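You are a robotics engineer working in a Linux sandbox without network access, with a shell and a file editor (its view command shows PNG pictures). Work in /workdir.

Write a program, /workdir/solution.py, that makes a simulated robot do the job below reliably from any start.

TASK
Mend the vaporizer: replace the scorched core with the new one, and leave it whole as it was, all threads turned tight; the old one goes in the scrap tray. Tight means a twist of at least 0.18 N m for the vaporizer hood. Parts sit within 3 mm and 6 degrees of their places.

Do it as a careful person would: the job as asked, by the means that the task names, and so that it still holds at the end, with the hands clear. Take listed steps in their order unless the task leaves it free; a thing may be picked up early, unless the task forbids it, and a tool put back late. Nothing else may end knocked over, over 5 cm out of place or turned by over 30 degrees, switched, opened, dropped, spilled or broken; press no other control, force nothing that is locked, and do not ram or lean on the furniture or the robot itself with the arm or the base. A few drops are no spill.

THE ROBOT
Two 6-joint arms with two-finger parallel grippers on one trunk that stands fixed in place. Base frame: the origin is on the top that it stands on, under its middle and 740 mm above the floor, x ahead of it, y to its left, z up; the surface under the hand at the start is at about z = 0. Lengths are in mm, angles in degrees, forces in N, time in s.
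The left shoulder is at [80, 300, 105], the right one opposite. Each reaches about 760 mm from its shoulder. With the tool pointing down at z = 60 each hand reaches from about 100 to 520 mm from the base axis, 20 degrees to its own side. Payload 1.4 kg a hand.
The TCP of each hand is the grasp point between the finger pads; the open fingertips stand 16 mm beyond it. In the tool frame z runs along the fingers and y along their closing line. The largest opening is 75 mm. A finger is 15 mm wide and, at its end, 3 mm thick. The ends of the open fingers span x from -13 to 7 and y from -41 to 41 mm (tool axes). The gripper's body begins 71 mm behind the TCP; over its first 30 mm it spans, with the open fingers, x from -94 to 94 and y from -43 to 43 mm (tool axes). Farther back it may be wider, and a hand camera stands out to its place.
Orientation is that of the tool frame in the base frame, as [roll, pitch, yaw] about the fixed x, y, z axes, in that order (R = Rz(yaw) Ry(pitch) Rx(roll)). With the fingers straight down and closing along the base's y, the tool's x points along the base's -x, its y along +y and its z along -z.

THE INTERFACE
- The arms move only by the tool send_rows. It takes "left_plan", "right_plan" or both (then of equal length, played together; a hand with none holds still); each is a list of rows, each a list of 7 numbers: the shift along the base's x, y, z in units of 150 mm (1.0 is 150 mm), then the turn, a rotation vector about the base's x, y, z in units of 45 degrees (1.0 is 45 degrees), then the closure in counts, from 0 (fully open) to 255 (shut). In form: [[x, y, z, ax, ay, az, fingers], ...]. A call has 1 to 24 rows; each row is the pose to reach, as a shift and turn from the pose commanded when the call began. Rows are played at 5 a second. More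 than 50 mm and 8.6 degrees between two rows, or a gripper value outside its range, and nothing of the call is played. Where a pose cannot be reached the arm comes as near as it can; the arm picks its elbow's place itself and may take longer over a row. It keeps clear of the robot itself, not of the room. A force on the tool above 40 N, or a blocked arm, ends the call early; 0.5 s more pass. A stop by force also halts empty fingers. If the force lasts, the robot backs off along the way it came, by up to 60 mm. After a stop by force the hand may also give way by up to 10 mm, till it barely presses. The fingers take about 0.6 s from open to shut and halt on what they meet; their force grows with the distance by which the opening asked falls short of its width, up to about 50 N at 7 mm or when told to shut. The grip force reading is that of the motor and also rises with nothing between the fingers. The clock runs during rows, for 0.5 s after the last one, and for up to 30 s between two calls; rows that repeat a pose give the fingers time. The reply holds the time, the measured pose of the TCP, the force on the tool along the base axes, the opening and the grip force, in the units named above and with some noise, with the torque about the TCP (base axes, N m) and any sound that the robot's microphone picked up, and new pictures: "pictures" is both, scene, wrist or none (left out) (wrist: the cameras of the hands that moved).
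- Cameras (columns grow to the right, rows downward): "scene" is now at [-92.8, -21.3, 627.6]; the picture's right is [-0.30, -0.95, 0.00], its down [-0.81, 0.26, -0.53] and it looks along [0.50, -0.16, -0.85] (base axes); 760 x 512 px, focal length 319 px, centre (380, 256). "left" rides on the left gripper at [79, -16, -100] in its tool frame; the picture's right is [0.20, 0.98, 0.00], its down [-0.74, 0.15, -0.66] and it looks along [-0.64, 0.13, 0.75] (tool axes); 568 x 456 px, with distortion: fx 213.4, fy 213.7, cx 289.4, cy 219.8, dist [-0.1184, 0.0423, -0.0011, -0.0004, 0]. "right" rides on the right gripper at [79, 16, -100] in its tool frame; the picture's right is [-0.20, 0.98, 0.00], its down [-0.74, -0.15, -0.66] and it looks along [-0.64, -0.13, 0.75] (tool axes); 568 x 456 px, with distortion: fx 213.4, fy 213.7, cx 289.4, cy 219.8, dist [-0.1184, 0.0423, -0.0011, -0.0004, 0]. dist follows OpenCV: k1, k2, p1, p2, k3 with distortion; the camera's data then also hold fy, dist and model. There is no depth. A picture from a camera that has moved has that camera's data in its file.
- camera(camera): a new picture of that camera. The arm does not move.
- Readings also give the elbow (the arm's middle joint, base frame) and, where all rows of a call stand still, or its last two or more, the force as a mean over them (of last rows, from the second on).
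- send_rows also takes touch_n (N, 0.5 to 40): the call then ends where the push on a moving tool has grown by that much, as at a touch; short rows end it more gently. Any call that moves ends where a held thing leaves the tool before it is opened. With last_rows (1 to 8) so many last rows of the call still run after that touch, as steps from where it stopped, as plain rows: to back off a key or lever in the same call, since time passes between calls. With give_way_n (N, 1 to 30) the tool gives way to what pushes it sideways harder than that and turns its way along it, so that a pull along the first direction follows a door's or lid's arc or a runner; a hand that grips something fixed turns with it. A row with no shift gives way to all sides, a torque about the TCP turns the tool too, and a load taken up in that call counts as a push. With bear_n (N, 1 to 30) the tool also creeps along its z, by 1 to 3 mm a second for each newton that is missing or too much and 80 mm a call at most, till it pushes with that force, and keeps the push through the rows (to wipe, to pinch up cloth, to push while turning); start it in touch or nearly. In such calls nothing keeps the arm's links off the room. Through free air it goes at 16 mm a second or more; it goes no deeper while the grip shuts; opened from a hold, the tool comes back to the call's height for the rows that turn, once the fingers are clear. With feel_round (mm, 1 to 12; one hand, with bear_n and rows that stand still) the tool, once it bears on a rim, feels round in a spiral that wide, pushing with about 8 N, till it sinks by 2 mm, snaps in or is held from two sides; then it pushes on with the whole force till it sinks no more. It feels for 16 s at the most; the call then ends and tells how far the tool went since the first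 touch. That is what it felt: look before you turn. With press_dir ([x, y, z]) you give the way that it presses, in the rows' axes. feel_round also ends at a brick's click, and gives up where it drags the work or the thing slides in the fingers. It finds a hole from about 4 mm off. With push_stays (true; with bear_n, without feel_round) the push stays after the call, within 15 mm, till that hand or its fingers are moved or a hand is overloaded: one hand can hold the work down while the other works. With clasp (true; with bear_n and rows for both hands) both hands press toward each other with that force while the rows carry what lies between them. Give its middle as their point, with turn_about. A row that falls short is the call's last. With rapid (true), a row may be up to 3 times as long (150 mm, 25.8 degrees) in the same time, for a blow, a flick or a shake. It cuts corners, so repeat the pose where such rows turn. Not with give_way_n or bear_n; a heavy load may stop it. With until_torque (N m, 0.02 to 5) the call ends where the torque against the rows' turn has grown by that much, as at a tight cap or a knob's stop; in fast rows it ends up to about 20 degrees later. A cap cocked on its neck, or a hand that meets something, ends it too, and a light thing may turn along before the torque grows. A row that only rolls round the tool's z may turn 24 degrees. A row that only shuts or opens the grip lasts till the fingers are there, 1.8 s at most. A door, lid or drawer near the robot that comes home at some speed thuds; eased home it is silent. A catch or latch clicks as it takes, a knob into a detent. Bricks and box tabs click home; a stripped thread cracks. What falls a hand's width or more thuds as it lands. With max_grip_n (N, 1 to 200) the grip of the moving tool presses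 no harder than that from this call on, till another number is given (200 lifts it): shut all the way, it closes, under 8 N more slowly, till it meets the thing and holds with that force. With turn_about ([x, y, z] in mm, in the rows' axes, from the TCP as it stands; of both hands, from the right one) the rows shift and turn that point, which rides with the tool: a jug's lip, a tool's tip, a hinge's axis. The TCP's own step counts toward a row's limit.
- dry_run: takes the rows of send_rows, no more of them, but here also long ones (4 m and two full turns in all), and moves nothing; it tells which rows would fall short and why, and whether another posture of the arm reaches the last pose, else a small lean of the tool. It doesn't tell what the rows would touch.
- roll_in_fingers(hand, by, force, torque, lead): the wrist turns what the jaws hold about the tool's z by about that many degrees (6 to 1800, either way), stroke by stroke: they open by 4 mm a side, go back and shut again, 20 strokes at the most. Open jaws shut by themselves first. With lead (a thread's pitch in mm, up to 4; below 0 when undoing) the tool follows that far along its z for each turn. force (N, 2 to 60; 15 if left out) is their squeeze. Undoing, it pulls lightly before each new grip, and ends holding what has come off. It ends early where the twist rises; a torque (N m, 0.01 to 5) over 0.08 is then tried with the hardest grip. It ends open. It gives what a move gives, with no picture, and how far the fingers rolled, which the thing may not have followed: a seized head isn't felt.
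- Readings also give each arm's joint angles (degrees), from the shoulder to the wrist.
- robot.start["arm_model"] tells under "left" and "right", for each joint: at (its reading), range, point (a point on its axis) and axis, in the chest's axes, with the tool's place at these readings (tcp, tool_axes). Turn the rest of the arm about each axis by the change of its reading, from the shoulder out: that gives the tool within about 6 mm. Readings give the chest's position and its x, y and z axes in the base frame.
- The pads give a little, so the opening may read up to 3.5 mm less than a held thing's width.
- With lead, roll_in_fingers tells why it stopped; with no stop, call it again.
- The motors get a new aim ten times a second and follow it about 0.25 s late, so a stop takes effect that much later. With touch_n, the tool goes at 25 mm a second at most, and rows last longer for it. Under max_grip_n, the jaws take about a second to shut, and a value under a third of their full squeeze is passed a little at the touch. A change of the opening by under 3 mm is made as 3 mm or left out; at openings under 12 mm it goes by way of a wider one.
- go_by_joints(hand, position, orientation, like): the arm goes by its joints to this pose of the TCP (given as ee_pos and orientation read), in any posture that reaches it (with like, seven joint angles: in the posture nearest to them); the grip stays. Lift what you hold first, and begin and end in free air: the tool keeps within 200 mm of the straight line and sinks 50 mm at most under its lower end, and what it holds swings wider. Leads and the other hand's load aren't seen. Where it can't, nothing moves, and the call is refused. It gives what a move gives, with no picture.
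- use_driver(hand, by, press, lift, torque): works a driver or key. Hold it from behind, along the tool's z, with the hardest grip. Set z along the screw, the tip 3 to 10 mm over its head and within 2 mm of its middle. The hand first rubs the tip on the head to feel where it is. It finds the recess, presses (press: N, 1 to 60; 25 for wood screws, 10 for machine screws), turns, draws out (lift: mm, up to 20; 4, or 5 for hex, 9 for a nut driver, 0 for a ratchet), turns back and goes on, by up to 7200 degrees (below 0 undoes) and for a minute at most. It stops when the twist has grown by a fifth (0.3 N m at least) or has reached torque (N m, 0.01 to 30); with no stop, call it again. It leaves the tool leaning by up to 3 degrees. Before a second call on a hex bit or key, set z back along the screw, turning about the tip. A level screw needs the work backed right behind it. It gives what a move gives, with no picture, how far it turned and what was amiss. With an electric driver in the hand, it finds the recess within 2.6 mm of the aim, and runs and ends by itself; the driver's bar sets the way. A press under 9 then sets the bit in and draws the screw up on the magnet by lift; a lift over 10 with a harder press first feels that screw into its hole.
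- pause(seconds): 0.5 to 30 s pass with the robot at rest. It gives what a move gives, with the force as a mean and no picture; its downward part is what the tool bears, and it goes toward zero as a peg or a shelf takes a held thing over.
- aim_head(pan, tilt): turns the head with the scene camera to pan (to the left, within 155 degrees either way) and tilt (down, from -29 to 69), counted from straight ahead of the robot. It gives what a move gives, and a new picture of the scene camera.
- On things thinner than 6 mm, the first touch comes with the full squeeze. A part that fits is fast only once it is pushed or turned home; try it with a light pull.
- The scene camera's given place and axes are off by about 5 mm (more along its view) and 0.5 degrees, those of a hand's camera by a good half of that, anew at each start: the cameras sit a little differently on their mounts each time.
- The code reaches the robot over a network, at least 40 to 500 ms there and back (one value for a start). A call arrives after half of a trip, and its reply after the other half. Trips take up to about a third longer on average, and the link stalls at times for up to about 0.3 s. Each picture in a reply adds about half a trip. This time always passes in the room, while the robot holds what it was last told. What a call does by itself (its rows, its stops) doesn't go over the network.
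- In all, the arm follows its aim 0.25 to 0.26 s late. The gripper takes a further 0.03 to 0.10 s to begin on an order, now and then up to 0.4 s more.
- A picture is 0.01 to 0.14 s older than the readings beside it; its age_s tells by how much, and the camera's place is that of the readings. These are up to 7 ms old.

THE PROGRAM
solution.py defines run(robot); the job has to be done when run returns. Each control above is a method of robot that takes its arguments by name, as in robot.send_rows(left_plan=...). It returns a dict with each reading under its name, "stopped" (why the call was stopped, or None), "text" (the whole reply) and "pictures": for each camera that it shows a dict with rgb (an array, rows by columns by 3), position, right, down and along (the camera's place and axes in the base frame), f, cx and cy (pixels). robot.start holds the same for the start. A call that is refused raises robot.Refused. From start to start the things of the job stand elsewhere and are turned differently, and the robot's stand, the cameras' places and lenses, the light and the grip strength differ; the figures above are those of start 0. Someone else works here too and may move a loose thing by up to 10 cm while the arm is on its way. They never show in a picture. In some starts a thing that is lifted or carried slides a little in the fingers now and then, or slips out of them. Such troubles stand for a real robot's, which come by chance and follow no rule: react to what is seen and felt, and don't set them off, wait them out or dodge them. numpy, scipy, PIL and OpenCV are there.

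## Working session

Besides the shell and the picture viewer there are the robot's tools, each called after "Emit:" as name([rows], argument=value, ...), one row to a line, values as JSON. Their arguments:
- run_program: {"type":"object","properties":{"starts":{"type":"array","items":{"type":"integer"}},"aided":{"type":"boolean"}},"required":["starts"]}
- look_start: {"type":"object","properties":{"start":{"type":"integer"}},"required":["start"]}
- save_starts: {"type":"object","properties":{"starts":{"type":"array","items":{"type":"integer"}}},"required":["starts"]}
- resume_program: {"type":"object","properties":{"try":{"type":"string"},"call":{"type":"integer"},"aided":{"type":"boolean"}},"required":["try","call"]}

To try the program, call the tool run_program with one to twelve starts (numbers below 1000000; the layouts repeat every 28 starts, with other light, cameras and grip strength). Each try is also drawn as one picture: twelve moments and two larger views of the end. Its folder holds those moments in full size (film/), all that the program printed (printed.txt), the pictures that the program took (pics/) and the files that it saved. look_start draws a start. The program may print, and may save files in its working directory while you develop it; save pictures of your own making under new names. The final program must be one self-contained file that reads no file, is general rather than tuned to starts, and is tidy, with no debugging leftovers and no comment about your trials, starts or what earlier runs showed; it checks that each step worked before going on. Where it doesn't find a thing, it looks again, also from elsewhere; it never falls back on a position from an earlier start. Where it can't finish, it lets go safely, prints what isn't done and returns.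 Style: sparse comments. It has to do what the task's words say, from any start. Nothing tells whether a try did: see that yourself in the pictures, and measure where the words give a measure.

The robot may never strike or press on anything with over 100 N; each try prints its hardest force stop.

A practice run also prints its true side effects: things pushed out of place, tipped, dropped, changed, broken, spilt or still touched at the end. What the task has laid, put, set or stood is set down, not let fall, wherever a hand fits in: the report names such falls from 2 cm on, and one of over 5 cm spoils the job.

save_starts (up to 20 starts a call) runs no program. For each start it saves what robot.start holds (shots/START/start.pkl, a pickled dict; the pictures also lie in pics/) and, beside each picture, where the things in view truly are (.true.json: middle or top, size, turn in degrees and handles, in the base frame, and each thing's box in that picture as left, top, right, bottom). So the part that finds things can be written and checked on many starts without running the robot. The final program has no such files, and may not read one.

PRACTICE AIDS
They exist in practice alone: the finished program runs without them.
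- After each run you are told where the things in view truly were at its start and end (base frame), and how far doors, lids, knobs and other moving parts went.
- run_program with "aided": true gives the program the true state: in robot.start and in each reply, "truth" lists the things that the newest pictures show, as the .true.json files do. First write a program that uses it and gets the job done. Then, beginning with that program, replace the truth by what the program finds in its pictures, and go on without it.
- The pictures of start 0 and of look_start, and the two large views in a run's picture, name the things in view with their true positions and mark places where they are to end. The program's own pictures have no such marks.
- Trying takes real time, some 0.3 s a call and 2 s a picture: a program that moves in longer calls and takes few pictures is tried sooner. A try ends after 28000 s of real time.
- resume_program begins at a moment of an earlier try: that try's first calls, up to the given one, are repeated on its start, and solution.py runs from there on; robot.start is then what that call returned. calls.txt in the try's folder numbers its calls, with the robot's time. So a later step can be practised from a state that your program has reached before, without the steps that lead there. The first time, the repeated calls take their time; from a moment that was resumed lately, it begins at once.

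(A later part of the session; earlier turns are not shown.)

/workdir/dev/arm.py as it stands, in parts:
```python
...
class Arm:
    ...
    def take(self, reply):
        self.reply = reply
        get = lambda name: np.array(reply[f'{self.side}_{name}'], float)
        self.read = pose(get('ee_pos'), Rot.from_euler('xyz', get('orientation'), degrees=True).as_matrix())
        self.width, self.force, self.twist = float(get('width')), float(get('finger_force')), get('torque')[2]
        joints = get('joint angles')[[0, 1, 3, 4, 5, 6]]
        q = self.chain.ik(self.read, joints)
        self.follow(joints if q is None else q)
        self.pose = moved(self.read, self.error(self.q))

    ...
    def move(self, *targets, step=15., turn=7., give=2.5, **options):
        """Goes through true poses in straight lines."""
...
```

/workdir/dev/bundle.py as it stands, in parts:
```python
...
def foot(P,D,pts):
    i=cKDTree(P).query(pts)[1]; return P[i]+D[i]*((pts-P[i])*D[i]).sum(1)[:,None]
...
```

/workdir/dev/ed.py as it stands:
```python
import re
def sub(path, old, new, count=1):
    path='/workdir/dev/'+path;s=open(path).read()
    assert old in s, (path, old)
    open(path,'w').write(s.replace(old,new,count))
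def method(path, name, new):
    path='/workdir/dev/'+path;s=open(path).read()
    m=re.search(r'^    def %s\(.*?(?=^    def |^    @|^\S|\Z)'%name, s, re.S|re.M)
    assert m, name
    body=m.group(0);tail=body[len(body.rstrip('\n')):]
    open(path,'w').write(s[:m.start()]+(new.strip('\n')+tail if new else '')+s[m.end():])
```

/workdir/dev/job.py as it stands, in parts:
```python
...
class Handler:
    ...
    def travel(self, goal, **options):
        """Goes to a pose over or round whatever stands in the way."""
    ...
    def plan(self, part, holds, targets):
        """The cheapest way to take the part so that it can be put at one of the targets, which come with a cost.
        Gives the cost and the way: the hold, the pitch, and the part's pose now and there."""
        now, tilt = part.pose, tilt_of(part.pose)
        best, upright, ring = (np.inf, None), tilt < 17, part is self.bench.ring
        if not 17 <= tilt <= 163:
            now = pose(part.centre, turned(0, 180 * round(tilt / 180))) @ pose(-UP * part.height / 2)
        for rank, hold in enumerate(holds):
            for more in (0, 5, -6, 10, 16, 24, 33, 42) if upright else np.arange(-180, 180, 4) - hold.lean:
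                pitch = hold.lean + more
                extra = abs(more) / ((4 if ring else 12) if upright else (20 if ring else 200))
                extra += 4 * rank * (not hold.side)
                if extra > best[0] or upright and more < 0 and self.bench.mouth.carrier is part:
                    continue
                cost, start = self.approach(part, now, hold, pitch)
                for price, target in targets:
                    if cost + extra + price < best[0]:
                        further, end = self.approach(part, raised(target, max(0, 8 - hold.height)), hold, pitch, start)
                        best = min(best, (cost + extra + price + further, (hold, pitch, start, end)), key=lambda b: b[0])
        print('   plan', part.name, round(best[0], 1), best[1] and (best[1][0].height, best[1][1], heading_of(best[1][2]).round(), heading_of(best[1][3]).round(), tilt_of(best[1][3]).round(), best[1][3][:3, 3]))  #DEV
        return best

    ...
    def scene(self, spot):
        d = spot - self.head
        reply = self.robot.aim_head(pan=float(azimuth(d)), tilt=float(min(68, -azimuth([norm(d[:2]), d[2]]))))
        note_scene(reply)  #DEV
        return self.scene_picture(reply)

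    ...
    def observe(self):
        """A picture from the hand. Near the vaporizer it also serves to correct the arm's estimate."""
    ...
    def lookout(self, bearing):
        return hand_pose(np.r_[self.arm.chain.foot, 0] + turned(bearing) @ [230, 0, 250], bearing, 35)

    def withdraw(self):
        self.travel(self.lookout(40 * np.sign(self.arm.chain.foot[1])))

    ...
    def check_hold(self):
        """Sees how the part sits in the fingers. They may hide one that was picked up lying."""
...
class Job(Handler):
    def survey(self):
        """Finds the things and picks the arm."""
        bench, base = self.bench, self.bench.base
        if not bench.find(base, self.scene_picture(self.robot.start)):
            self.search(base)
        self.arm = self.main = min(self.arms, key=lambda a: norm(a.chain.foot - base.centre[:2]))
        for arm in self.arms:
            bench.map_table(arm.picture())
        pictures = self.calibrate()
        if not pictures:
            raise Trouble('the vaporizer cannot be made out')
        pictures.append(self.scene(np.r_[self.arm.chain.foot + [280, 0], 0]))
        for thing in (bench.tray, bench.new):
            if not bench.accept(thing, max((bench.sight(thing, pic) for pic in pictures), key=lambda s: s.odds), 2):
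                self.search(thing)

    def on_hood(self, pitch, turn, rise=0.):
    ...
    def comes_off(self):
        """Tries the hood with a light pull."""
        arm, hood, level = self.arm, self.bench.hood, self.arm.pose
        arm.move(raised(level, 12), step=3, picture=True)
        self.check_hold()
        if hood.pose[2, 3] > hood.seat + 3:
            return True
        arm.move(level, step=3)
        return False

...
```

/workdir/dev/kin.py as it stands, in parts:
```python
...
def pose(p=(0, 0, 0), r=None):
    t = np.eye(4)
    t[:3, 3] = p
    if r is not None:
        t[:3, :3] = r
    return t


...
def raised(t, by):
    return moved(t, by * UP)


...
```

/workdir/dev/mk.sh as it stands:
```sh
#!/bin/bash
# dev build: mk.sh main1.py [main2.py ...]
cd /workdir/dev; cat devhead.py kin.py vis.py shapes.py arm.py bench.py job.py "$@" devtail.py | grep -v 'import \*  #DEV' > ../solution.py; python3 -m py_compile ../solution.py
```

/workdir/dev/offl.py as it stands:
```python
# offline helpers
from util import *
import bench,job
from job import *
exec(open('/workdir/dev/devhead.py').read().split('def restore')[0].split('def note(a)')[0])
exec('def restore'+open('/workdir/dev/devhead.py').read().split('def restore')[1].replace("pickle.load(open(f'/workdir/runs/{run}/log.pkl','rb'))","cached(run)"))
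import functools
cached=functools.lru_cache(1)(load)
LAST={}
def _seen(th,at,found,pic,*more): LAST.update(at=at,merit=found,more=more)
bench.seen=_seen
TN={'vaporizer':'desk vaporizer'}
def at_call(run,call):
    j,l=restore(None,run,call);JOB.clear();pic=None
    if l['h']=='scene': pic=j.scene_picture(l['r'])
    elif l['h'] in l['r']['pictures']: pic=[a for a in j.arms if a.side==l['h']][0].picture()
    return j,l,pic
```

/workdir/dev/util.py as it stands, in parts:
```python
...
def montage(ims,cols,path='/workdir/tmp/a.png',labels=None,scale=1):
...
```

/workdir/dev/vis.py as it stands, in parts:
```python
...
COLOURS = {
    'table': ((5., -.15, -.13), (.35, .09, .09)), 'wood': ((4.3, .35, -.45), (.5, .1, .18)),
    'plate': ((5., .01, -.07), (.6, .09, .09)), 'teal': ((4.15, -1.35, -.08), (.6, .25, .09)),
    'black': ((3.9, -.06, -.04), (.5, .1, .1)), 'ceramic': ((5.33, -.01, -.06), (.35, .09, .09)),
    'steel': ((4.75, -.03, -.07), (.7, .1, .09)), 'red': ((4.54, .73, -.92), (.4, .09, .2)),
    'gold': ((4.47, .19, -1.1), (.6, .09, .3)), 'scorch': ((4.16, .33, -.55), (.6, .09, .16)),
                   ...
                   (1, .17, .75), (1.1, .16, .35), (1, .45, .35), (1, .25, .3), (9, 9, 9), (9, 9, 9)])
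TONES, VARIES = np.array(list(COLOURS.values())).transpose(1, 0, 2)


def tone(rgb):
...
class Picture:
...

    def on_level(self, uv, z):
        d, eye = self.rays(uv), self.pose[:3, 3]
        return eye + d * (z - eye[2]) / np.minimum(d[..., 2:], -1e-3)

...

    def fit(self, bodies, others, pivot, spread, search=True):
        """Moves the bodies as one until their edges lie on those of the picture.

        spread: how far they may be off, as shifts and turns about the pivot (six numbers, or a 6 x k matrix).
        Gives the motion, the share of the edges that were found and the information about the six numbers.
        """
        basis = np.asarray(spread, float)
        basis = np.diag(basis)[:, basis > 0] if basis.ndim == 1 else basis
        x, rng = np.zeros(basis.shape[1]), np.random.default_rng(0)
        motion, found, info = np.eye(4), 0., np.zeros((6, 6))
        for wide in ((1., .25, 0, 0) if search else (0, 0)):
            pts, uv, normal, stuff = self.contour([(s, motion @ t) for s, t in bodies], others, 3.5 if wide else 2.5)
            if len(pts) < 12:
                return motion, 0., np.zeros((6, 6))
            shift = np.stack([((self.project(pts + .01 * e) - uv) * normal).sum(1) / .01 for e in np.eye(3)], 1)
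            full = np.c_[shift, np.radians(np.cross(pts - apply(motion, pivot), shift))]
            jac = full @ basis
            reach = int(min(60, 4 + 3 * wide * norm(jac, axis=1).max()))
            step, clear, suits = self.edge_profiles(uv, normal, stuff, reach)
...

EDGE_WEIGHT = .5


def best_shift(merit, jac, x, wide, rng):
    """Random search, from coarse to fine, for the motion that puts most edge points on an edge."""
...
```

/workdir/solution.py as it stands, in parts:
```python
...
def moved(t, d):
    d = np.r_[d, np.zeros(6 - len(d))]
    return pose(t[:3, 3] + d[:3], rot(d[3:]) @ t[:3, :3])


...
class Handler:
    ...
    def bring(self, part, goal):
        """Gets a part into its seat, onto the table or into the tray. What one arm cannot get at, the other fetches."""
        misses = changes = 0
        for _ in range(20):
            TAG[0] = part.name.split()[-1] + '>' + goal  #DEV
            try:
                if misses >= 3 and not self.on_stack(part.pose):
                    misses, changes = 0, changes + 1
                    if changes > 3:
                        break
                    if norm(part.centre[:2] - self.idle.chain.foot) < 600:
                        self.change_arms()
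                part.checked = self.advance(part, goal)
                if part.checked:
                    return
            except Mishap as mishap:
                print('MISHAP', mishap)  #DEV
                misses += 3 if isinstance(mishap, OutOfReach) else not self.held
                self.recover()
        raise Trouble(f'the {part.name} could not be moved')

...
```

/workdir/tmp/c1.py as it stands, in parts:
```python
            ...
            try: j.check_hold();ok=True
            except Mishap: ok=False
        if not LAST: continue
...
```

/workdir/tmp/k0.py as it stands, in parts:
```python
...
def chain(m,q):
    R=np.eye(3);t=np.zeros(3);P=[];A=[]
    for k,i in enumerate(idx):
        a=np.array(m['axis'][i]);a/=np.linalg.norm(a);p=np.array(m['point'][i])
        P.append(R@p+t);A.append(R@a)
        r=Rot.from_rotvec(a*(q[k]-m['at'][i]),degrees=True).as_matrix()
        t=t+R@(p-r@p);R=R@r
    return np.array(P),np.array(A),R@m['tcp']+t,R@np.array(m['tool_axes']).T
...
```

```bash
cd /workdir/dev; python3 - <<'E'
from ed import *
sub('job.py',"""        arm.move(raised(level, 12), step=3, picture=True)
        self.check_hold()
        if hood.pose[2, 3] > hood.seat + 3:
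            return True
""","""        for rise in (12, 21):
            arm.move(raised(level, rise), step=3, picture=True)
            self.check_hold()
            if hood.pose[2, 3] > hood.seat + 3:
                return True
            if arm.pull > 6:
                break
""")
sub('arm.py',"""        self.width, self.force, self.twist = float(get('width')), float(get('finger_force')), get('torque')[2]
""","""        self.width, self.force = float(get('width')), float(get('finger_force'))
        self.pull, self.twist = -get('ft_force')[2], get('torque')[2]
""")
sub('job.py',"extra = abs(more) / ((4 if ring else 12) if upright","extra = abs(more) / ((3.5 if ring or part is self.bench.hood else 12) if upright")
sub('job.py',"""        pictures.append(self.scene(np.r_[self.arm.chain.foot + [280, 0], 0]))
""","""        pictures.append(self.scene(np.r_[self.arm.chain.foot + [280, 0], 0]))
        with suppress(Mishap):
            self.withdraw(picture=True)
            pictures.append(self.observe())
""")
sub('job.py',"""    def withdraw(self):
        self.travel(self.lookout(40 * np.sign(self.arm.chain.foot[1])))""","""    def withdraw(self, **options):
        self.travel(self.lookout(40 * np.sign(self.arm.chain.foot[1])), **options)""")
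E
cd ..; cat > tmp/maps.py <<'E'
from offl import *
import io,contextlib
ims=[];lab=[]
for d in sorted(glob.glob(f'/workdir/runs/{sys.argv[1]}*')):
    run=d.split('/')[-1];s,L=cached(run);c=[i for i,l in enumerate(L,1) if l['tag']=='hood>aside'][1]
    with contextlib.redirect_stdout(io.StringIO()): j,l,pic=at_call(run,c)
    b=j.bench
    im=np.dstack([b.bare*255,(b.room>0)*160,(128+b.room).clip(0,255)]).astype(np.uint8)[::-1,::-1];ims.append(cv2.resize(im,None,fx=1.5,fy=1.5,interpolation=0));lab.append(run[9:])
montage(ims,4,labels=lab)
E
./py tmp/maps.py 035
```

```text
(no output)
```

View /workdir/tmp/a.png

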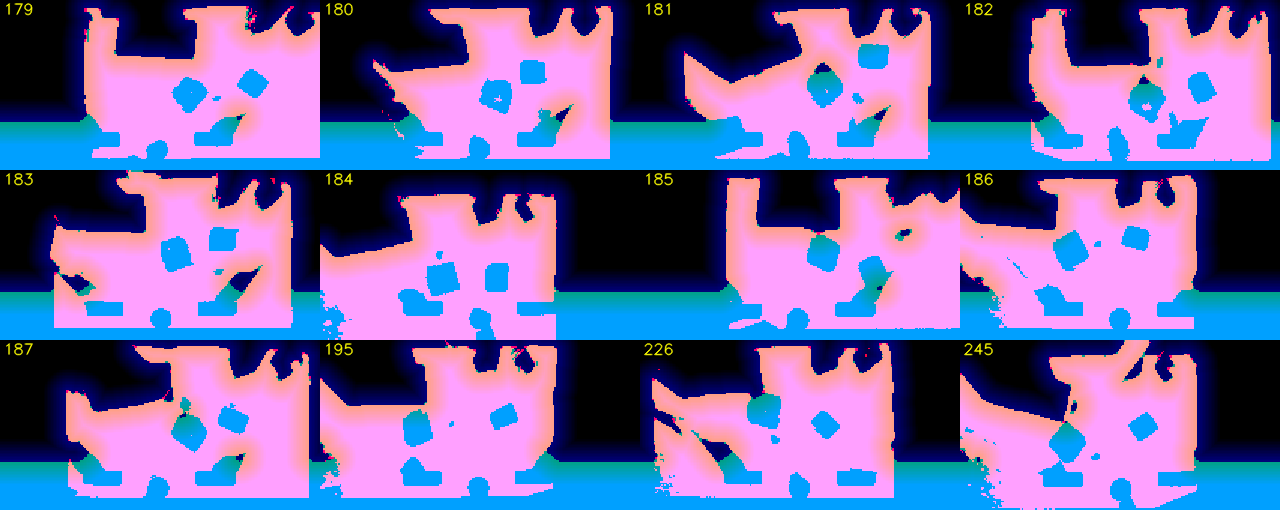

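```bash
cd /workdir/dev; cat > final.py <<'E'
import re, ast, py_compile
HEAD='''"""Replaces the scorched core of the vaporizer.

The parts are found by fitting their outlines to the pictures. The hood is unscrewed and the stack taken apart, the old
core goes into the scrap tray, and the stack is built up on the new one. Each part is looked at after it was moved.
"""
from contextlib import suppress
from functools import cached_property
from itertools import product
from typing import NamedTuple

import cv2
import numpy as np
from numpy.linalg import inv, norm
from scipy import ndimage
from scipy.spatial import ConvexHull
from scipy.spatial.distance import cdist
from scipy.spatial.transform import Rotation as Rot
'''
TITLES=dict(kin='Poses and kinematics',vis='Vision',shapes='Shapes',arm='The arms',bench='The things on the table',job='The work')
out=HEAD
for name,title in TITLES.items():
    L=[l for l in open(f'/workdir/dev/{name}.py').read().split('\n') if not l.endswith('#DEV') and not re.match(r'(import|from) ',l)]
    out+=f'\n\n# {title}\n\n'+'\n'.join(L).strip('\n')+'\n'
out=out.replace('except Mishap as mishap:','except Mishap:')
open('/workdir/solution.py','w').write(out);py_compile.compile('/workdir/solution.py',doraise=True)
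t=ast.parse(out);words=re.findall(r'\w+',out)
for n in ast.walk(t):
    names=[n.name] if isinstance(n,(ast.FunctionDef,ast.ClassDef)) else [n.id] if isinstance(n,ast.Name) else [n.attr] if isinstance(n,ast.Attribute) and isinstance(n.ctx,ast.Store) else [n.arg] if isinstance(n,ast.arg) else []
    for x in names:
        if words.count(x)==1 and x not in dir(__builtins__): print('once:',x)
print(len(out.split('\n')),'lines; long:',[(i,len(l)) for i,l in enumerate(out.split('\n'),1) if len(l)>130])
E
python3 - <<'E'
from ed import *
method('vis.py','on_level','')
sub('vis.py',"spread, search=True):","spread):")
sub('vis.py',"for wide in ((1., .25, 0, 0) if search else (0, 0)):","for wide in (1., .25, 0, 0):")
sub('vis.py',"""EDGE_WEIGHT = .5


""","")
sub('vis.py',"TONES, VARIES = np.array(list(COLOURS.values())).transpose(1, 0, 2)\n","TONES, VARIES = np.array(list(COLOURS.values())).transpose(1, 0, 2)\nEDGE_WEIGHT = .5\n")
E
python3 final.py; ./mk.sh x14.py
```

```text
once: run
1777 lines; long: [(156, 139), (541, 137), (543, 135), (544, 134), (764, 140), (845, 137), (875, 131), (913, 134), (1009, 137), (1663, 139), (1671, 138)]
```

Emit:
run_program(starts=[226,217,166,168,169,174,188,190,191,192,193,194], aided=true)

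```text
start 226: the program ran to its end; ended at 380 s after 101 calls; force stops 0; side effects: none; picture: runs/036_start226/film.png
truly, at the start (base frame, mm): desk vaporizer middle [403.0, 181.0, 38.0], turned -105.0 degrees; new core middle [259.0, 128.0, 20.0], turned -161.0 degrees; mouthpiece middle [403.0, 181.0, 173.0], turned -105.0 degrees; vaporizer hood middle [403.0, 181.0, 110.0], turned -105.0 degrees; scrap tray inside top [348.0, -134.0, 4.0], turned -134.0 degrees; scrap tray middle [348.0, -134.0, 11.0], turned -134.0 degrees; leaflet middle [614.0, 415.0, 133.0], turned -86.0 degrees; vape box middle [670.0, -340.0, 11.0], turned -56.0 degrees; tissue box middle [670.0, -130.0, 63.0], turned -71.0 degrees
truly, at the end (base frame, mm): desk vaporizer middle [403.0, 181.0, 38.0], turned -105.0 degrees; new core middle [259.0, 128.0, 20.0], turned -161.0 degrees; seal ring middle [403.0, 226.0, 76.0], turned 78.0 degrees; herb chamber middle [305.0, 496.0, 17.0], turned -38.0 degrees; screen cap middle [305.0, 496.0, 36.0], turned -41.0 degrees; mouthpiece middle [374.0, 365.0, 111.0], turned -9.0 degrees; vaporizer hood middle [374.0, 365.0, 48.0], turned -10.0 degrees; scorched core middle [405.0, 219.0, 79.0], turned 82.0 degrees; scrap tray inside top [348.0, -134.0, 4.0], turned -134.0 degrees; scrap tray middle [348.0, -134.0, 11.0], turned -134.0 degrees; vape box middle [670.0, -340.0, 11.0], turned -56.0 degrees; tissue box middle [670.0, -130.0, 63.0], turned -71.0 degrees; leaflet middle [614.0, 415.0, 133.0], turned -86.0 degrees
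cpu 101 fingers missed seal ring | Stopped: seal ring is nowhere to be seen |

start 217: the program ran to its end; ended at 455 s after 123 calls; force stops 0; side effects: none; picture: runs/036_start217/film.png
truly, at the start (base frame, mm): desk vaporizer middle [247.0, 272.0, 38.0], turned -133.0 degrees; new core middle [177.0, 131.0, 20.0], turned -143.0 degrees; screen cap middle [248.0, 272.0, 133.0], turned -133.0 degrees; mouthpiece middle [432.0, 242.0, 11.0], turned -113.0 degrees; vaporizer hood middle [247.0, 272.0, 110.0], turned -132.0 degrees; scrap tray inside top [339.0, -127.0, 4.0], turned -56.0 degrees; scrap tray middle [339.0, -127.0, 11.0], turned -56.0 degrees; vape box middle [620.0, -240.0, 11.0], turned -56.0 degrees; leaflet middle [515.0, 480.0, 133.0], turned -106.0 degrees; tissue box middle [620.0, -30.0, 63.0], turned -71.0 degrees; flower tin middle [620.0, -590.0, 23.0], turned -125.0 degrees
truly, at the end (base frame, mm): desk vaporizer middle [246.0, 272.0, 38.0], turned -133.0 degrees; new core middle [241.0, 229.0, 78.0], turned -107.0 degrees; seal ring middle [295.0, 276.0, 63.0], turned -123.0 degrees; herb chamber middle [299.0, 379.0, 17.0], turned -103.0 degrees; screen cap middle [299.0, 379.0, 36.0], turned -102.0 degrees; mouthpiece middle [432.0, 242.0, 11.0], turned -113.0 degrees; vaporizer hood middle [349.0, 146.0, 48.0], turned -124.0 degrees; scorched core middle [341.0, -126.0, 24.0], turned -178.0 degrees; scrap tray inside top [339.0, -127.0, 4.0], turned -56.0 degrees; leaflet middle [515.0, 480.0, 133.0], turned -106.0 degrees; aroma pod middle [335.0, -785.0, 24.0], turned -90.0 degrees; scrap tray middle [339.0, -127.0, 11.0], turned -56.0 degrees
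cpu 116 DROP chamber aside [ 65. 135.  40.] | injected | DROP core seat [ 74. 123. 100.] | injected | Stopped: new core is nowhere to be seen |

start 166: the program ran to its end; ended at 620 s after 187 calls; force stops 0; side effects: vape stem on the floor; picture: runs/036_start166/film.png
truly, at the start (base frame, mm): desk vaporizer middle [231.0, -139.0, 38.0], turned -53.0 degrees; new core middle [314.0, -283.0, 20.0], turned 141.0 degrees; mouthpiece middle [231.0, -139.0, 173.0], turned -53.0 degrees; vaporizer hood middle [231.0, -139.0, 110.0], turned -53.0 degrees; scrap tray inside top [232.0, -421.0, 4.0], turned -40.0 degrees; scrap tray middle [232.0, -421.0, 11.0], turned -40.0 degrees; tissue box middle [620.0, -480.0, 63.0], turned -71.0 degrees; leaflet middle [539.0, -26.0, 133.0], turned -94.0 degrees
truly, at the end (base frame, mm): desk vaporizer middle [231.0, -139.0, 38.0], turned -53.0 degrees; new core middle [232.0, -138.0, 85.0], turned -177.0 degrees; seal ring middle [232.0, -139.0, 92.0], turned -60.0 degrees; herb chamber middle [231.0, -138.0, 114.0], turned -55.0 degrees; screen cap middle [231.0, -138.0, 133.0], turned -53.0 degrees; vaporizer hood middle [305.0, 26.0, 48.0], turned 46.0 degrees; scorched core middle [232.0, -419.0, 24.0], turned -135.0 degrees; scrap tray middle [232.0, -421.0, 11.0], turned -40.0 degrees; tissue box middle [620.0, -480.0, 63.0], turned -71.0 degrees
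cpu 136 DROP hood aside [ 82. 105.  97.] | injected | held thing left tool | DROP ring seat [ 1.  3. 53.] | injected | Stopped: mouthpiece is nowhere to be seen |

start 168: the program ran to its end; ended at 594 s after 189 calls; force stops 0; side effects: none; picture: runs/036_start168/film.png
truly, at the start (base frame, mm): desk vaporizer middle [279.0, -105.0, 38.0], turned -161.0 degrees; new core middle [371.0, -286.0, 20.0], turned 101.0 degrees; mouthpiece middle [279.0, -105.0, 173.0], turned -161.0 degrees; vaporizer hood middle [279.0, -105.0, 110.0], turned -161.0 degrees; scrap tray inside top [445.0, -443.0, 4.0], turned -128.0 degrees; scrap tray middle [445.0, -443.0, 11.0], turned -128.0 degrees; tissue box middle [620.0, -380.0, 63.0], turned -71.0 degrees; leaflet middle [541.0, 87.0, 133.0], turned -86.0 degrees; vape box middle [620.0, -590.0, 11.0], turned -56.0 degrees
truly, at the end (base frame, mm): mouthpiece middle [306.0, 406.0, 11.0], turned -72.0 degrees; vaporizer hood middle [305.0, 100.0, 27.0], turned -39.0 degrees; scorched core middle [446.0, -443.0, 24.0], turned 135.0 degrees; scrap tray inside top [445.0, -443.0, 4.0], turned -128.0 degrees; scrap tray middle [445.0, -443.0, 11.0], turned -128.0 degrees; tissue box middle [620.0, -380.0, 63.0], turned -71.0 degrees
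cpu 133 DROP chamber aside [  18. -107.   40.] | injected | something came along with part | RETRY seal ring | DROP hood seat [  3.   1. 145.] | injected | Stopped: mouthpiece is nowhere to be seen |

start 169: the program ran to its end; ended at 556 s after 175 calls; force stops 0; side effects: none; picture: runs/036_start169/film.png
truly, at the start (base frame, mm): desk vaporizer middle [286.0, -140.0, 38.0], turned -153.0 degrees; new core middle [401.0, -274.0, 20.0], turned -57.0 degrees; mouthpiece middle [286.0, -140.0, 173.0], turned -153.0 degrees; vaporizer hood middle [286.0, -140.0, 110.0], turned -153.0 degrees; scrap tray inside top [417.0, -390.0, 4.0], turned 7.0 degrees; scrap tray middle [417.0, -390.0, 11.0], turned 7.0 degrees; leaflet middle [562.0, 133.0, 133.0], turned -70.0 degrees; tissue box middle [670.0, -430.0, 63.0], turned -71.0 degrees
truly, at the end (base frame, mm): desk vaporizer middle [286.0, -140.0, 38.0], turned -153.0 degrees; new core middle [285.0, -141.0, 85.0], turned -27.0 degrees; seal ring middle [285.0, -140.0, 92.0], turned -154.0 degrees; herb chamber middle [285.0, -141.0, 114.0], turned -4.0 degrees; screen cap middle [367.0, -374.0, 21.0], turned -158.0 degrees; mouthpiece middle [266.0, 16.0, 111.0], turned -109.0 degrees; vaporizer hood middle [266.0, 16.0, 48.0], turned -109.0 degrees; scorched core middle [420.0, -389.0, 24.0], turned 158.0 degrees; scrap tray inside top [417.0, -390.0, 4.0], turned 7.0 degrees; leaflet middle [562.0, 133.0, 133.0], turned -70.0 degrees; scrap tray middle [417.0, -390.0, 11.0], turned 7.0 degrees
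cpu 110 DROP chamber aside [  9. -56.  35.] | injected | Stopped: screen cap is nowhere to be seen |

start 174: the program ran to its end; ended at 827 s after 237 calls; force stops 0; side effects: none; picture: runs/036_start174/film.png
truly, at the start (base frame, mm): desk vaporizer middle [243.0, -171.0, 38.0], turned -132.0 degrees; mouthpiece middle [243.0, -171.0, 173.0], turned -132.0 degrees; vaporizer hood middle [243.0, -171.0, 110.0], turned -132.0 degrees; scrap tray inside top [464.0, -513.0, 4.0], turned -116.0 degrees; leaflet middle [495.0, 186.0, 133.0], turned -75.0 degrees; scrap tray middle [464.0, -513.0, 11.0], turned -116.0 degrees; tissue box middle [670.0, -430.0, 63.0], turned -71.0 degrees
truly, at the end (base frame, mm): desk vaporizer middle [243.0, -171.0, 38.0], turned -132.0 degrees; new core middle [243.0, -172.0, 85.0], turned -177.0 degrees; seal ring middle [243.0, -173.0, 92.0], turned -143.0 degrees; herb chamber middle [242.0, -172.0, 114.0], turned -113.0 degrees; screen cap middle [242.0, -173.0, 133.0], turned -113.0 degrees; vaporizer hood middle [355.0, -346.0, 48.0], turned 135.0 degrees; scorched core middle [465.0, -513.0, 24.0], turned -179.0 degrees; scrap tray inside top [464.0, -513.0, 4.0], turned -116.0 degrees; leaflet middle [495.0, 186.0, 133.0], turned -75.0 degrees; scrap tray middle [464.0, -513.0, 11.0], turned -116.0 degrees
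cpu 227 DROP hood aside [ 92. -88.  94.] | injected | DROP chamber aside [ 56. 135.  39.] | injected | Stopped: mouthpiece is nowhere to be seen |

start 188: the program ran to its end; ended at 841 s after 282 calls; force stops 0; side effects: none; picture: runs/036_start188/film.png
truly, at the start (base frame, mm): desk vaporizer middle [337.0, -125.0, 38.0], turned -143.0 degrees; new core middle [433.0, -318.0, 20.0], turned 87.0 degrees; mouthpiece middle [337.0, -125.0, 173.0], turned -143.0 degrees; vaporizer hood middle [337.0, -125.0, 110.0], turned -143.0 degrees; leaflet middle [591.0, 107.0, 133.0], turned -91.0 degrees; scrap tray middle [184.0, -427.0, 11.0], turned -153.0 degrees; tissue box middle [670.0, -430.0, 63.0], turned -71.0 degrees
truly, at the end (base frame, mm): desk vaporizer middle [337.0, -125.0, 38.0], turned -143.0 degrees; mouthpiece middle [337.0, -125.0, 173.0], turned -117.0 degrees; vaporizer hood middle [337.0, -125.0, 110.0], turned -117.0 degrees; scorched core middle [186.0, -426.0, 24.0], turned 114.0 degrees; scrap tray inside top [184.0, -427.0, 4.0], turned -153.0 degrees; scrap tray middle [184.0, -427.0, 11.0], turned -153.0 degrees; leaflet middle [591.0, 107.0, 133.0], turned -91.0 degrees
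cpu 112 DROP core seat [-39. 117. 104.] | injected | DROP chamber seat [ 9. -0. 71.] | injected | DONE |

start 190: the program ran to its end; ended at 929 s after 300 calls; force stops 0; side effects: none; picture: runs/036_start190/film.png
truly, at the start (base frame, mm): desk vaporizer middle [305.0, -193.0, 38.0], turned -89.0 degrees; new core middle [397.0, -63.0, 20.0], turned -74.0 degrees; mouthpiece middle [305.0, -193.0, 173.0], turned -89.0 degrees; vaporizer hood middle [305.0, -193.0, 110.0], turned -89.0 degrees; scrap tray inside top [373.0, -370.0, 4.0], turned -33.0 degrees; scrap tray middle [373.0, -370.0, 11.0], turned -33.0 degrees; tissue box middle [670.0, -430.0, 63.0], turned -71.0 degrees; leaflet middle [572.0, 19.0, 133.0], turned -94.0 degrees
truly, at the end (base frame, mm): desk vaporizer middle [305.0, -193.0, 38.0], turned -90.0 degrees; mouthpiece middle [305.0, -193.0, 173.0], turned -59.0 degrees; vaporizer hood middle [305.0, -193.0, 110.0], turned -59.0 degrees; scorched core middle [373.0, -367.0, 24.0], turned -130.0 degrees; scrap tray inside top [373.0, -370.0, 4.0], turned -33.0 degrees; scrap tray middle [373.0, -370.0, 11.0], turned -33.0 degrees; leaflet middle [579.0, 21.0, 133.0], turned -92.0 degrees
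cpu 143 something came along with part | DROP core seat [ -57. -101.  111.] | injected | MOVED leaflet [572.0, 19.0, 133.0] [579.0, 21.0, 133.0] -94.0 -92.0 | DROP ring seat [ 0. -1. 51.] | injected | DONE |

start 191: the program ran to its end; ended at 830 s after 264 calls; force stops 0; side effects: none; picture: runs/036_start191/film.png
truly, at the start (base frame, mm): desk vaporizer middle [207.0, -99.0, 38.0], turned -121.0 degrees; new core middle [340.0, -45.0, 20.0], turned 98.0 degrees; mouthpiece middle [207.0, -99.0, 173.0], turned -121.0 degrees; vaporizer hood middle [207.0, -99.0, 110.0], turned -121.0 degrees; scrap tray inside top [470.0, -389.0, 4.0], turned -103.0 degrees; scrap tray middle [470.0, -389.0, 11.0], turned -103.0 degrees; leaflet middle [606.0, 123.0, 133.0], turned -102.0 degrees; tissue box middle [670.0, -330.0, 63.0], turned -71.0 degrees; vape box middle [670.0, -540.0, 11.0], turned -56.0 degrees
truly, at the end (base frame, mm): desk vaporizer middle [206.0, -99.0, 38.0], turned -122.0 degrees; mouthpiece middle [207.0, -99.0, 173.0], turned -94.0 degrees; vaporizer hood middle [206.0, -99.0, 110.0], turned -94.0 degrees; scorched core middle [407.0, -430.0, 23.0], turned 8.0 degrees; scrap tray inside top [408.0, -429.0, 4.0], turned -11.0 degrees; leaflet middle [606.0, 123.0, 133.0], turned -102.0 degrees; scrap tray middle [408.0, -429.0, 11.0], turned -11.0 degrees
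cpu 117 injected | MOVED scrap tray [469.0, -389.0, 11.0] [466.0, -401.0, 33.0] -103.0 -8 | MOVED scrap tray [466.0, -401.0, 33.0] [431.0, -446.0, 46.0] -86.0 -13 | tray is not where it was | MOVED scrap tray [431.0, -446.0, 46.0] [435.0, -445.0, 66.0] -13.0 -13 | MOVED scrap tray [435.0, -445.0, 66.0] [408.0, -429.0, 11.0] -13.0 -11 | DROP chamber seat [ 11.  -5. 129.] | injected | DONE |

start 192: the program ran to its end; ended at 755 s after 241 calls; force stops 0; side effects: none; picture: runs/036_start192/film.png
truly, at the start (base frame, mm): desk vaporizer middle [271.0, -125.0, 38.0], turned -76.0 degrees; new core middle [258.0, -423.0, 20.0], turned 40.0 degrees; mouthpiece middle [271.0, -125.0, 173.0], turned -76.0 degrees; vaporizer hood middle [271.0, -125.0, 110.0], turned -76.0 degrees; scrap tray inside top [465.0, -516.0, 4.0], turned -121.0 degrees; scrap tray middle [465.0, -516.0, 11.0], turned -121.0 degrees; leaflet middle [516.0, 16.0, 133.0], turned -103.0 degrees; tissue box middle [670.0, -430.0, 63.0], turned -71.0 degrees
truly, at the end (base frame, mm): desk vaporizer middle [271.0, -125.0, 38.0], turned -76.0 degrees; mouthpiece middle [271.0, -126.0, 173.0], turned -46.0 degrees; vaporizer hood middle [271.0, -125.0, 110.0], turned -46.0 degrees; scorched core middle [470.0, -522.0, 23.0], turned -119.0 degrees; scrap tray inside top [465.0, -516.0, 4.0], turned -121.0 degrees; leaflet middle [524.0, 16.0, 133.0], turned -101.0 degrees; scrap tray middle [465.0, -516.0, 11.0], turned -121.0 degrees
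cpu 79 something came along with part | DROP core tray [ 84. -43.  88.] | injected | MOVED leaflet [517.0, 16.0, 133.0] [524.0, 16.0, 133.0] -103.0 -101.0 | DROP ring seat [ 2.  1. 52.] | injected | DONE |

start 193: the program ran to its end; ended at 696 s after 232 calls; force stops 0; side effects: none; picture: runs/036_start193/film.png
truly, at the start (base frame, mm): desk vaporizer middle [266.0, -137.0, 38.0], turned -121.0 degrees; new core middle [302.0, -268.0, 20.0], turned 178.0 degrees; mouthpiece middle [266.0, -137.0, 173.0], turned -121.0 degrees; vaporizer hood middle [266.0, -137.0, 110.0], turned -121.0 degrees; scrap tray inside top [365.0, -420.0, 4.0], turned -59.0 degrees; leaflet middle [542.0, 219.0, 133.0], turned -83.0 degrees; scrap tray middle [365.0, -420.0, 11.0], turned -59.0 degrees; tissue box middle [670.0, -330.0, 63.0], turned -71.0 degrees; vape box middle [670.0, -540.0, 11.0], turned -56.0 degrees
truly, at the end (base frame, mm): desk vaporizer middle [263.0, -138.0, 38.0], turned -123.0 degrees; mouthpiece middle [263.0, -138.0, 173.0], turned -83.0 degrees; vaporizer hood middle [263.0, -138.0, 110.0], turned -91.0 degrees; scorched core middle [365.0, -423.0, 24.0], turned 179.0 degrees; scrap tray inside top [365.0, -420.0, 4.0], turned -59.0 degrees; leaflet middle [542.0, 219.0, 133.0], turned -83.0 degrees; scrap tray middle [365.0, -420.0, 11.0], turned -59.0 degrees
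cpu 104 DROP chamber seat [ 2.  7. 71.] | injected | DROP hood seat [ 3.  2. 48.] | injected | held thing left tool | DONE |

start 194: the program ran to its end; ended at 660 s after 211 calls; force stops 0; side effects: none; picture: runs/036_start194/film.png
truly, at the start (base frame, mm): desk vaporizer middle [231.0, -139.0, 38.0], turned -53.0 degrees; new core middle [314.0, -283.0, 20.0], turned 141.0 degrees; mouthpiece middle [231.0, -139.0, 173.0], turned -53.0 degrees; vaporizer hood middle [231.0, -139.0, 110.0], turned -53.0 degrees; scrap tray inside top [232.0, -421.0, 4.0], turned -40.0 degrees; scrap tray middle [232.0, -421.0, 11.0], turned -40.0 degrees; tissue box middle [620.0, -480.0, 63.0], turned -71.0 degrees; leaflet middle [539.0, -26.0, 133.0], turned -94.0 degrees
truly, at the end (base frame, mm): desk vaporizer middle [231.0, -139.0, 38.0], turned -53.0 degrees; mouthpiece middle [232.0, -139.0, 173.0], turned -26.0 degrees; vaporizer hood middle [231.0, -139.0, 110.0], turned -30.0 degrees; scorched core middle [233.0, -421.0, 24.0], turned -82.0 degrees; scrap tray inside top [232.0, -421.0, 4.0], turned -40.0 degrees; scrap tray middle [232.0, -421.0, 11.0], turned -40.0 degrees; leaflet middle [539.0, -26.0, 133.0], turned -94.0 degrees; tissue box middle [620.0, -480.0, 63.0], turned -71.0 degrees
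cpu 66 DROP core tray [  50. -175.   35.] | injected | DROP ring seat [ 1.  2. 52.] | injected | DONE |
```

```bash
cd /workdir; ls; ls dev; wc -l dev/*.py; cat dev/final.py; cat dev/mk.sh
```

```text
__pycache__
dev
pics
py
runs
shots
solution.py
start0
tmp
arm.py
bench.py
bundle.py
crop.py
devhead.py
devtail.py
ed.py
ev.py
evalfeat.py
evalset.py
f.sh
fake.py
final.py
job.py
kin.py
mk.sh
offl.py
old
refit.py
shapes.py
show.sh
stub.py
util.py
vis.py
x1.py
x10.py
x11.py
x12.py
x13.py
x14.py
x2.py
x3.py
x4.py
x5.py
x6.py
x7.py
x8.py
x9.py
xarm.py
xlib.py
   215 dev/arm.py
   300 dev/bench.py
    44 dev/bundle.py
    10 dev/crop.py
    43 dev/devhead.py
     9 dev/devtail.py
    11 dev/ed.py
    24 dev/ev.py
     8 dev/evalfeat.py
    38 dev/evalset.py
    16 dev/fake.py
    32 dev/final.py
   737 dev/job.py
   123 dev/kin.py
    17 dev/offl.py
    22 dev/refit.py
    60 dev/shapes.py
    18 dev/stub.py
    36 dev/util.py
   348 dev/vis.py
    26 dev/x1.py
    26 dev/x10.py
     3 dev/x11.py
    39 dev/x12.py
    12 dev/x13.py
    25 dev/x14.py
    10 dev/x2.py
    45 dev/x3.py
    41 dev/x4.py
    35 dev/x5.py
    24 dev/x6.py
     6 dev/x7.py
    27 dev/x8.py
    20 dev/x9.py
    45 dev/xarm.py
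     6 dev/xlib.py
  2501 total
import re, ast, py_compile
HEAD='''"""Replaces the scorched core of the vaporizer.

The parts are found by fitting their outlines to the pictures. The hood is unscrewed and the stack taken apart, the old
core goes into the scrap tray, and the stack is built up on the new one. Each part is looked at after it was moved.
"""
from contextlib import suppress
from functools import cached_property
from itertools import product
from typing import NamedTuple

import cv2
import numpy as np
from numpy.linalg import inv, norm
from scipy import ndimage
from scipy.spatial import ConvexHull
from scipy.spatial.distance import cdist
from scipy.spatial.transform import Rotation as Rot
'''
TITLES=dict(kin='Poses and kinematics',vis='Vision',shapes='Shapes',arm='The arms',bench='The things on the table',job='The work')
out=HEAD
for name,title in TITLES.items():
    L=[l for l in open(f'/workdir/dev/{name}.py').read().split('\n') if not l.endswith('#DEV') and not re.match(r'(import|from) ',l)]
    out+=f'\n\n# {title}\n\n'+'\n'.join(L).strip('\n')+'\n'
out=out.replace('except Mishap as mishap:','except Mishap:')
open('/workdir/solution.py','w').write(out);py_compile.compile('/workdir/solution.py',doraise=True)
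t=ast.parse(out);words=re.findall(r'\w+',out)
for n in ast.walk(t):
    names=[n.name] if isinstance(n,(ast.FunctionDef,ast.ClassDef)) else [n.id] if isinstance(n,ast.Name) else [n.attr] if isinstance(n,ast.Attribute) and isinstance(n.ctx,ast.Store) else [n.arg] if isinstance(n,ast.arg) else []
    for x in names:
        if words.count(x)==1 and x not in dir(__builtins__): print('once:',x)
print(len(out.split('\n')),'lines; long:',[(i,len(l)) for i,l in enumerate(out.split('\n'),1) if len(l)>130])
#!/bin/bash
# dev build: mk.sh main1.py [main2.py ...]
cd /workdir/dev; cat devhead.py kin.py vis.py shapes.py arm.py bench.py job.py "$@" devtail.py | grep -v 'import \*  #DEV' > ../solution.py; python3 -m py_compile ../solution.py
```

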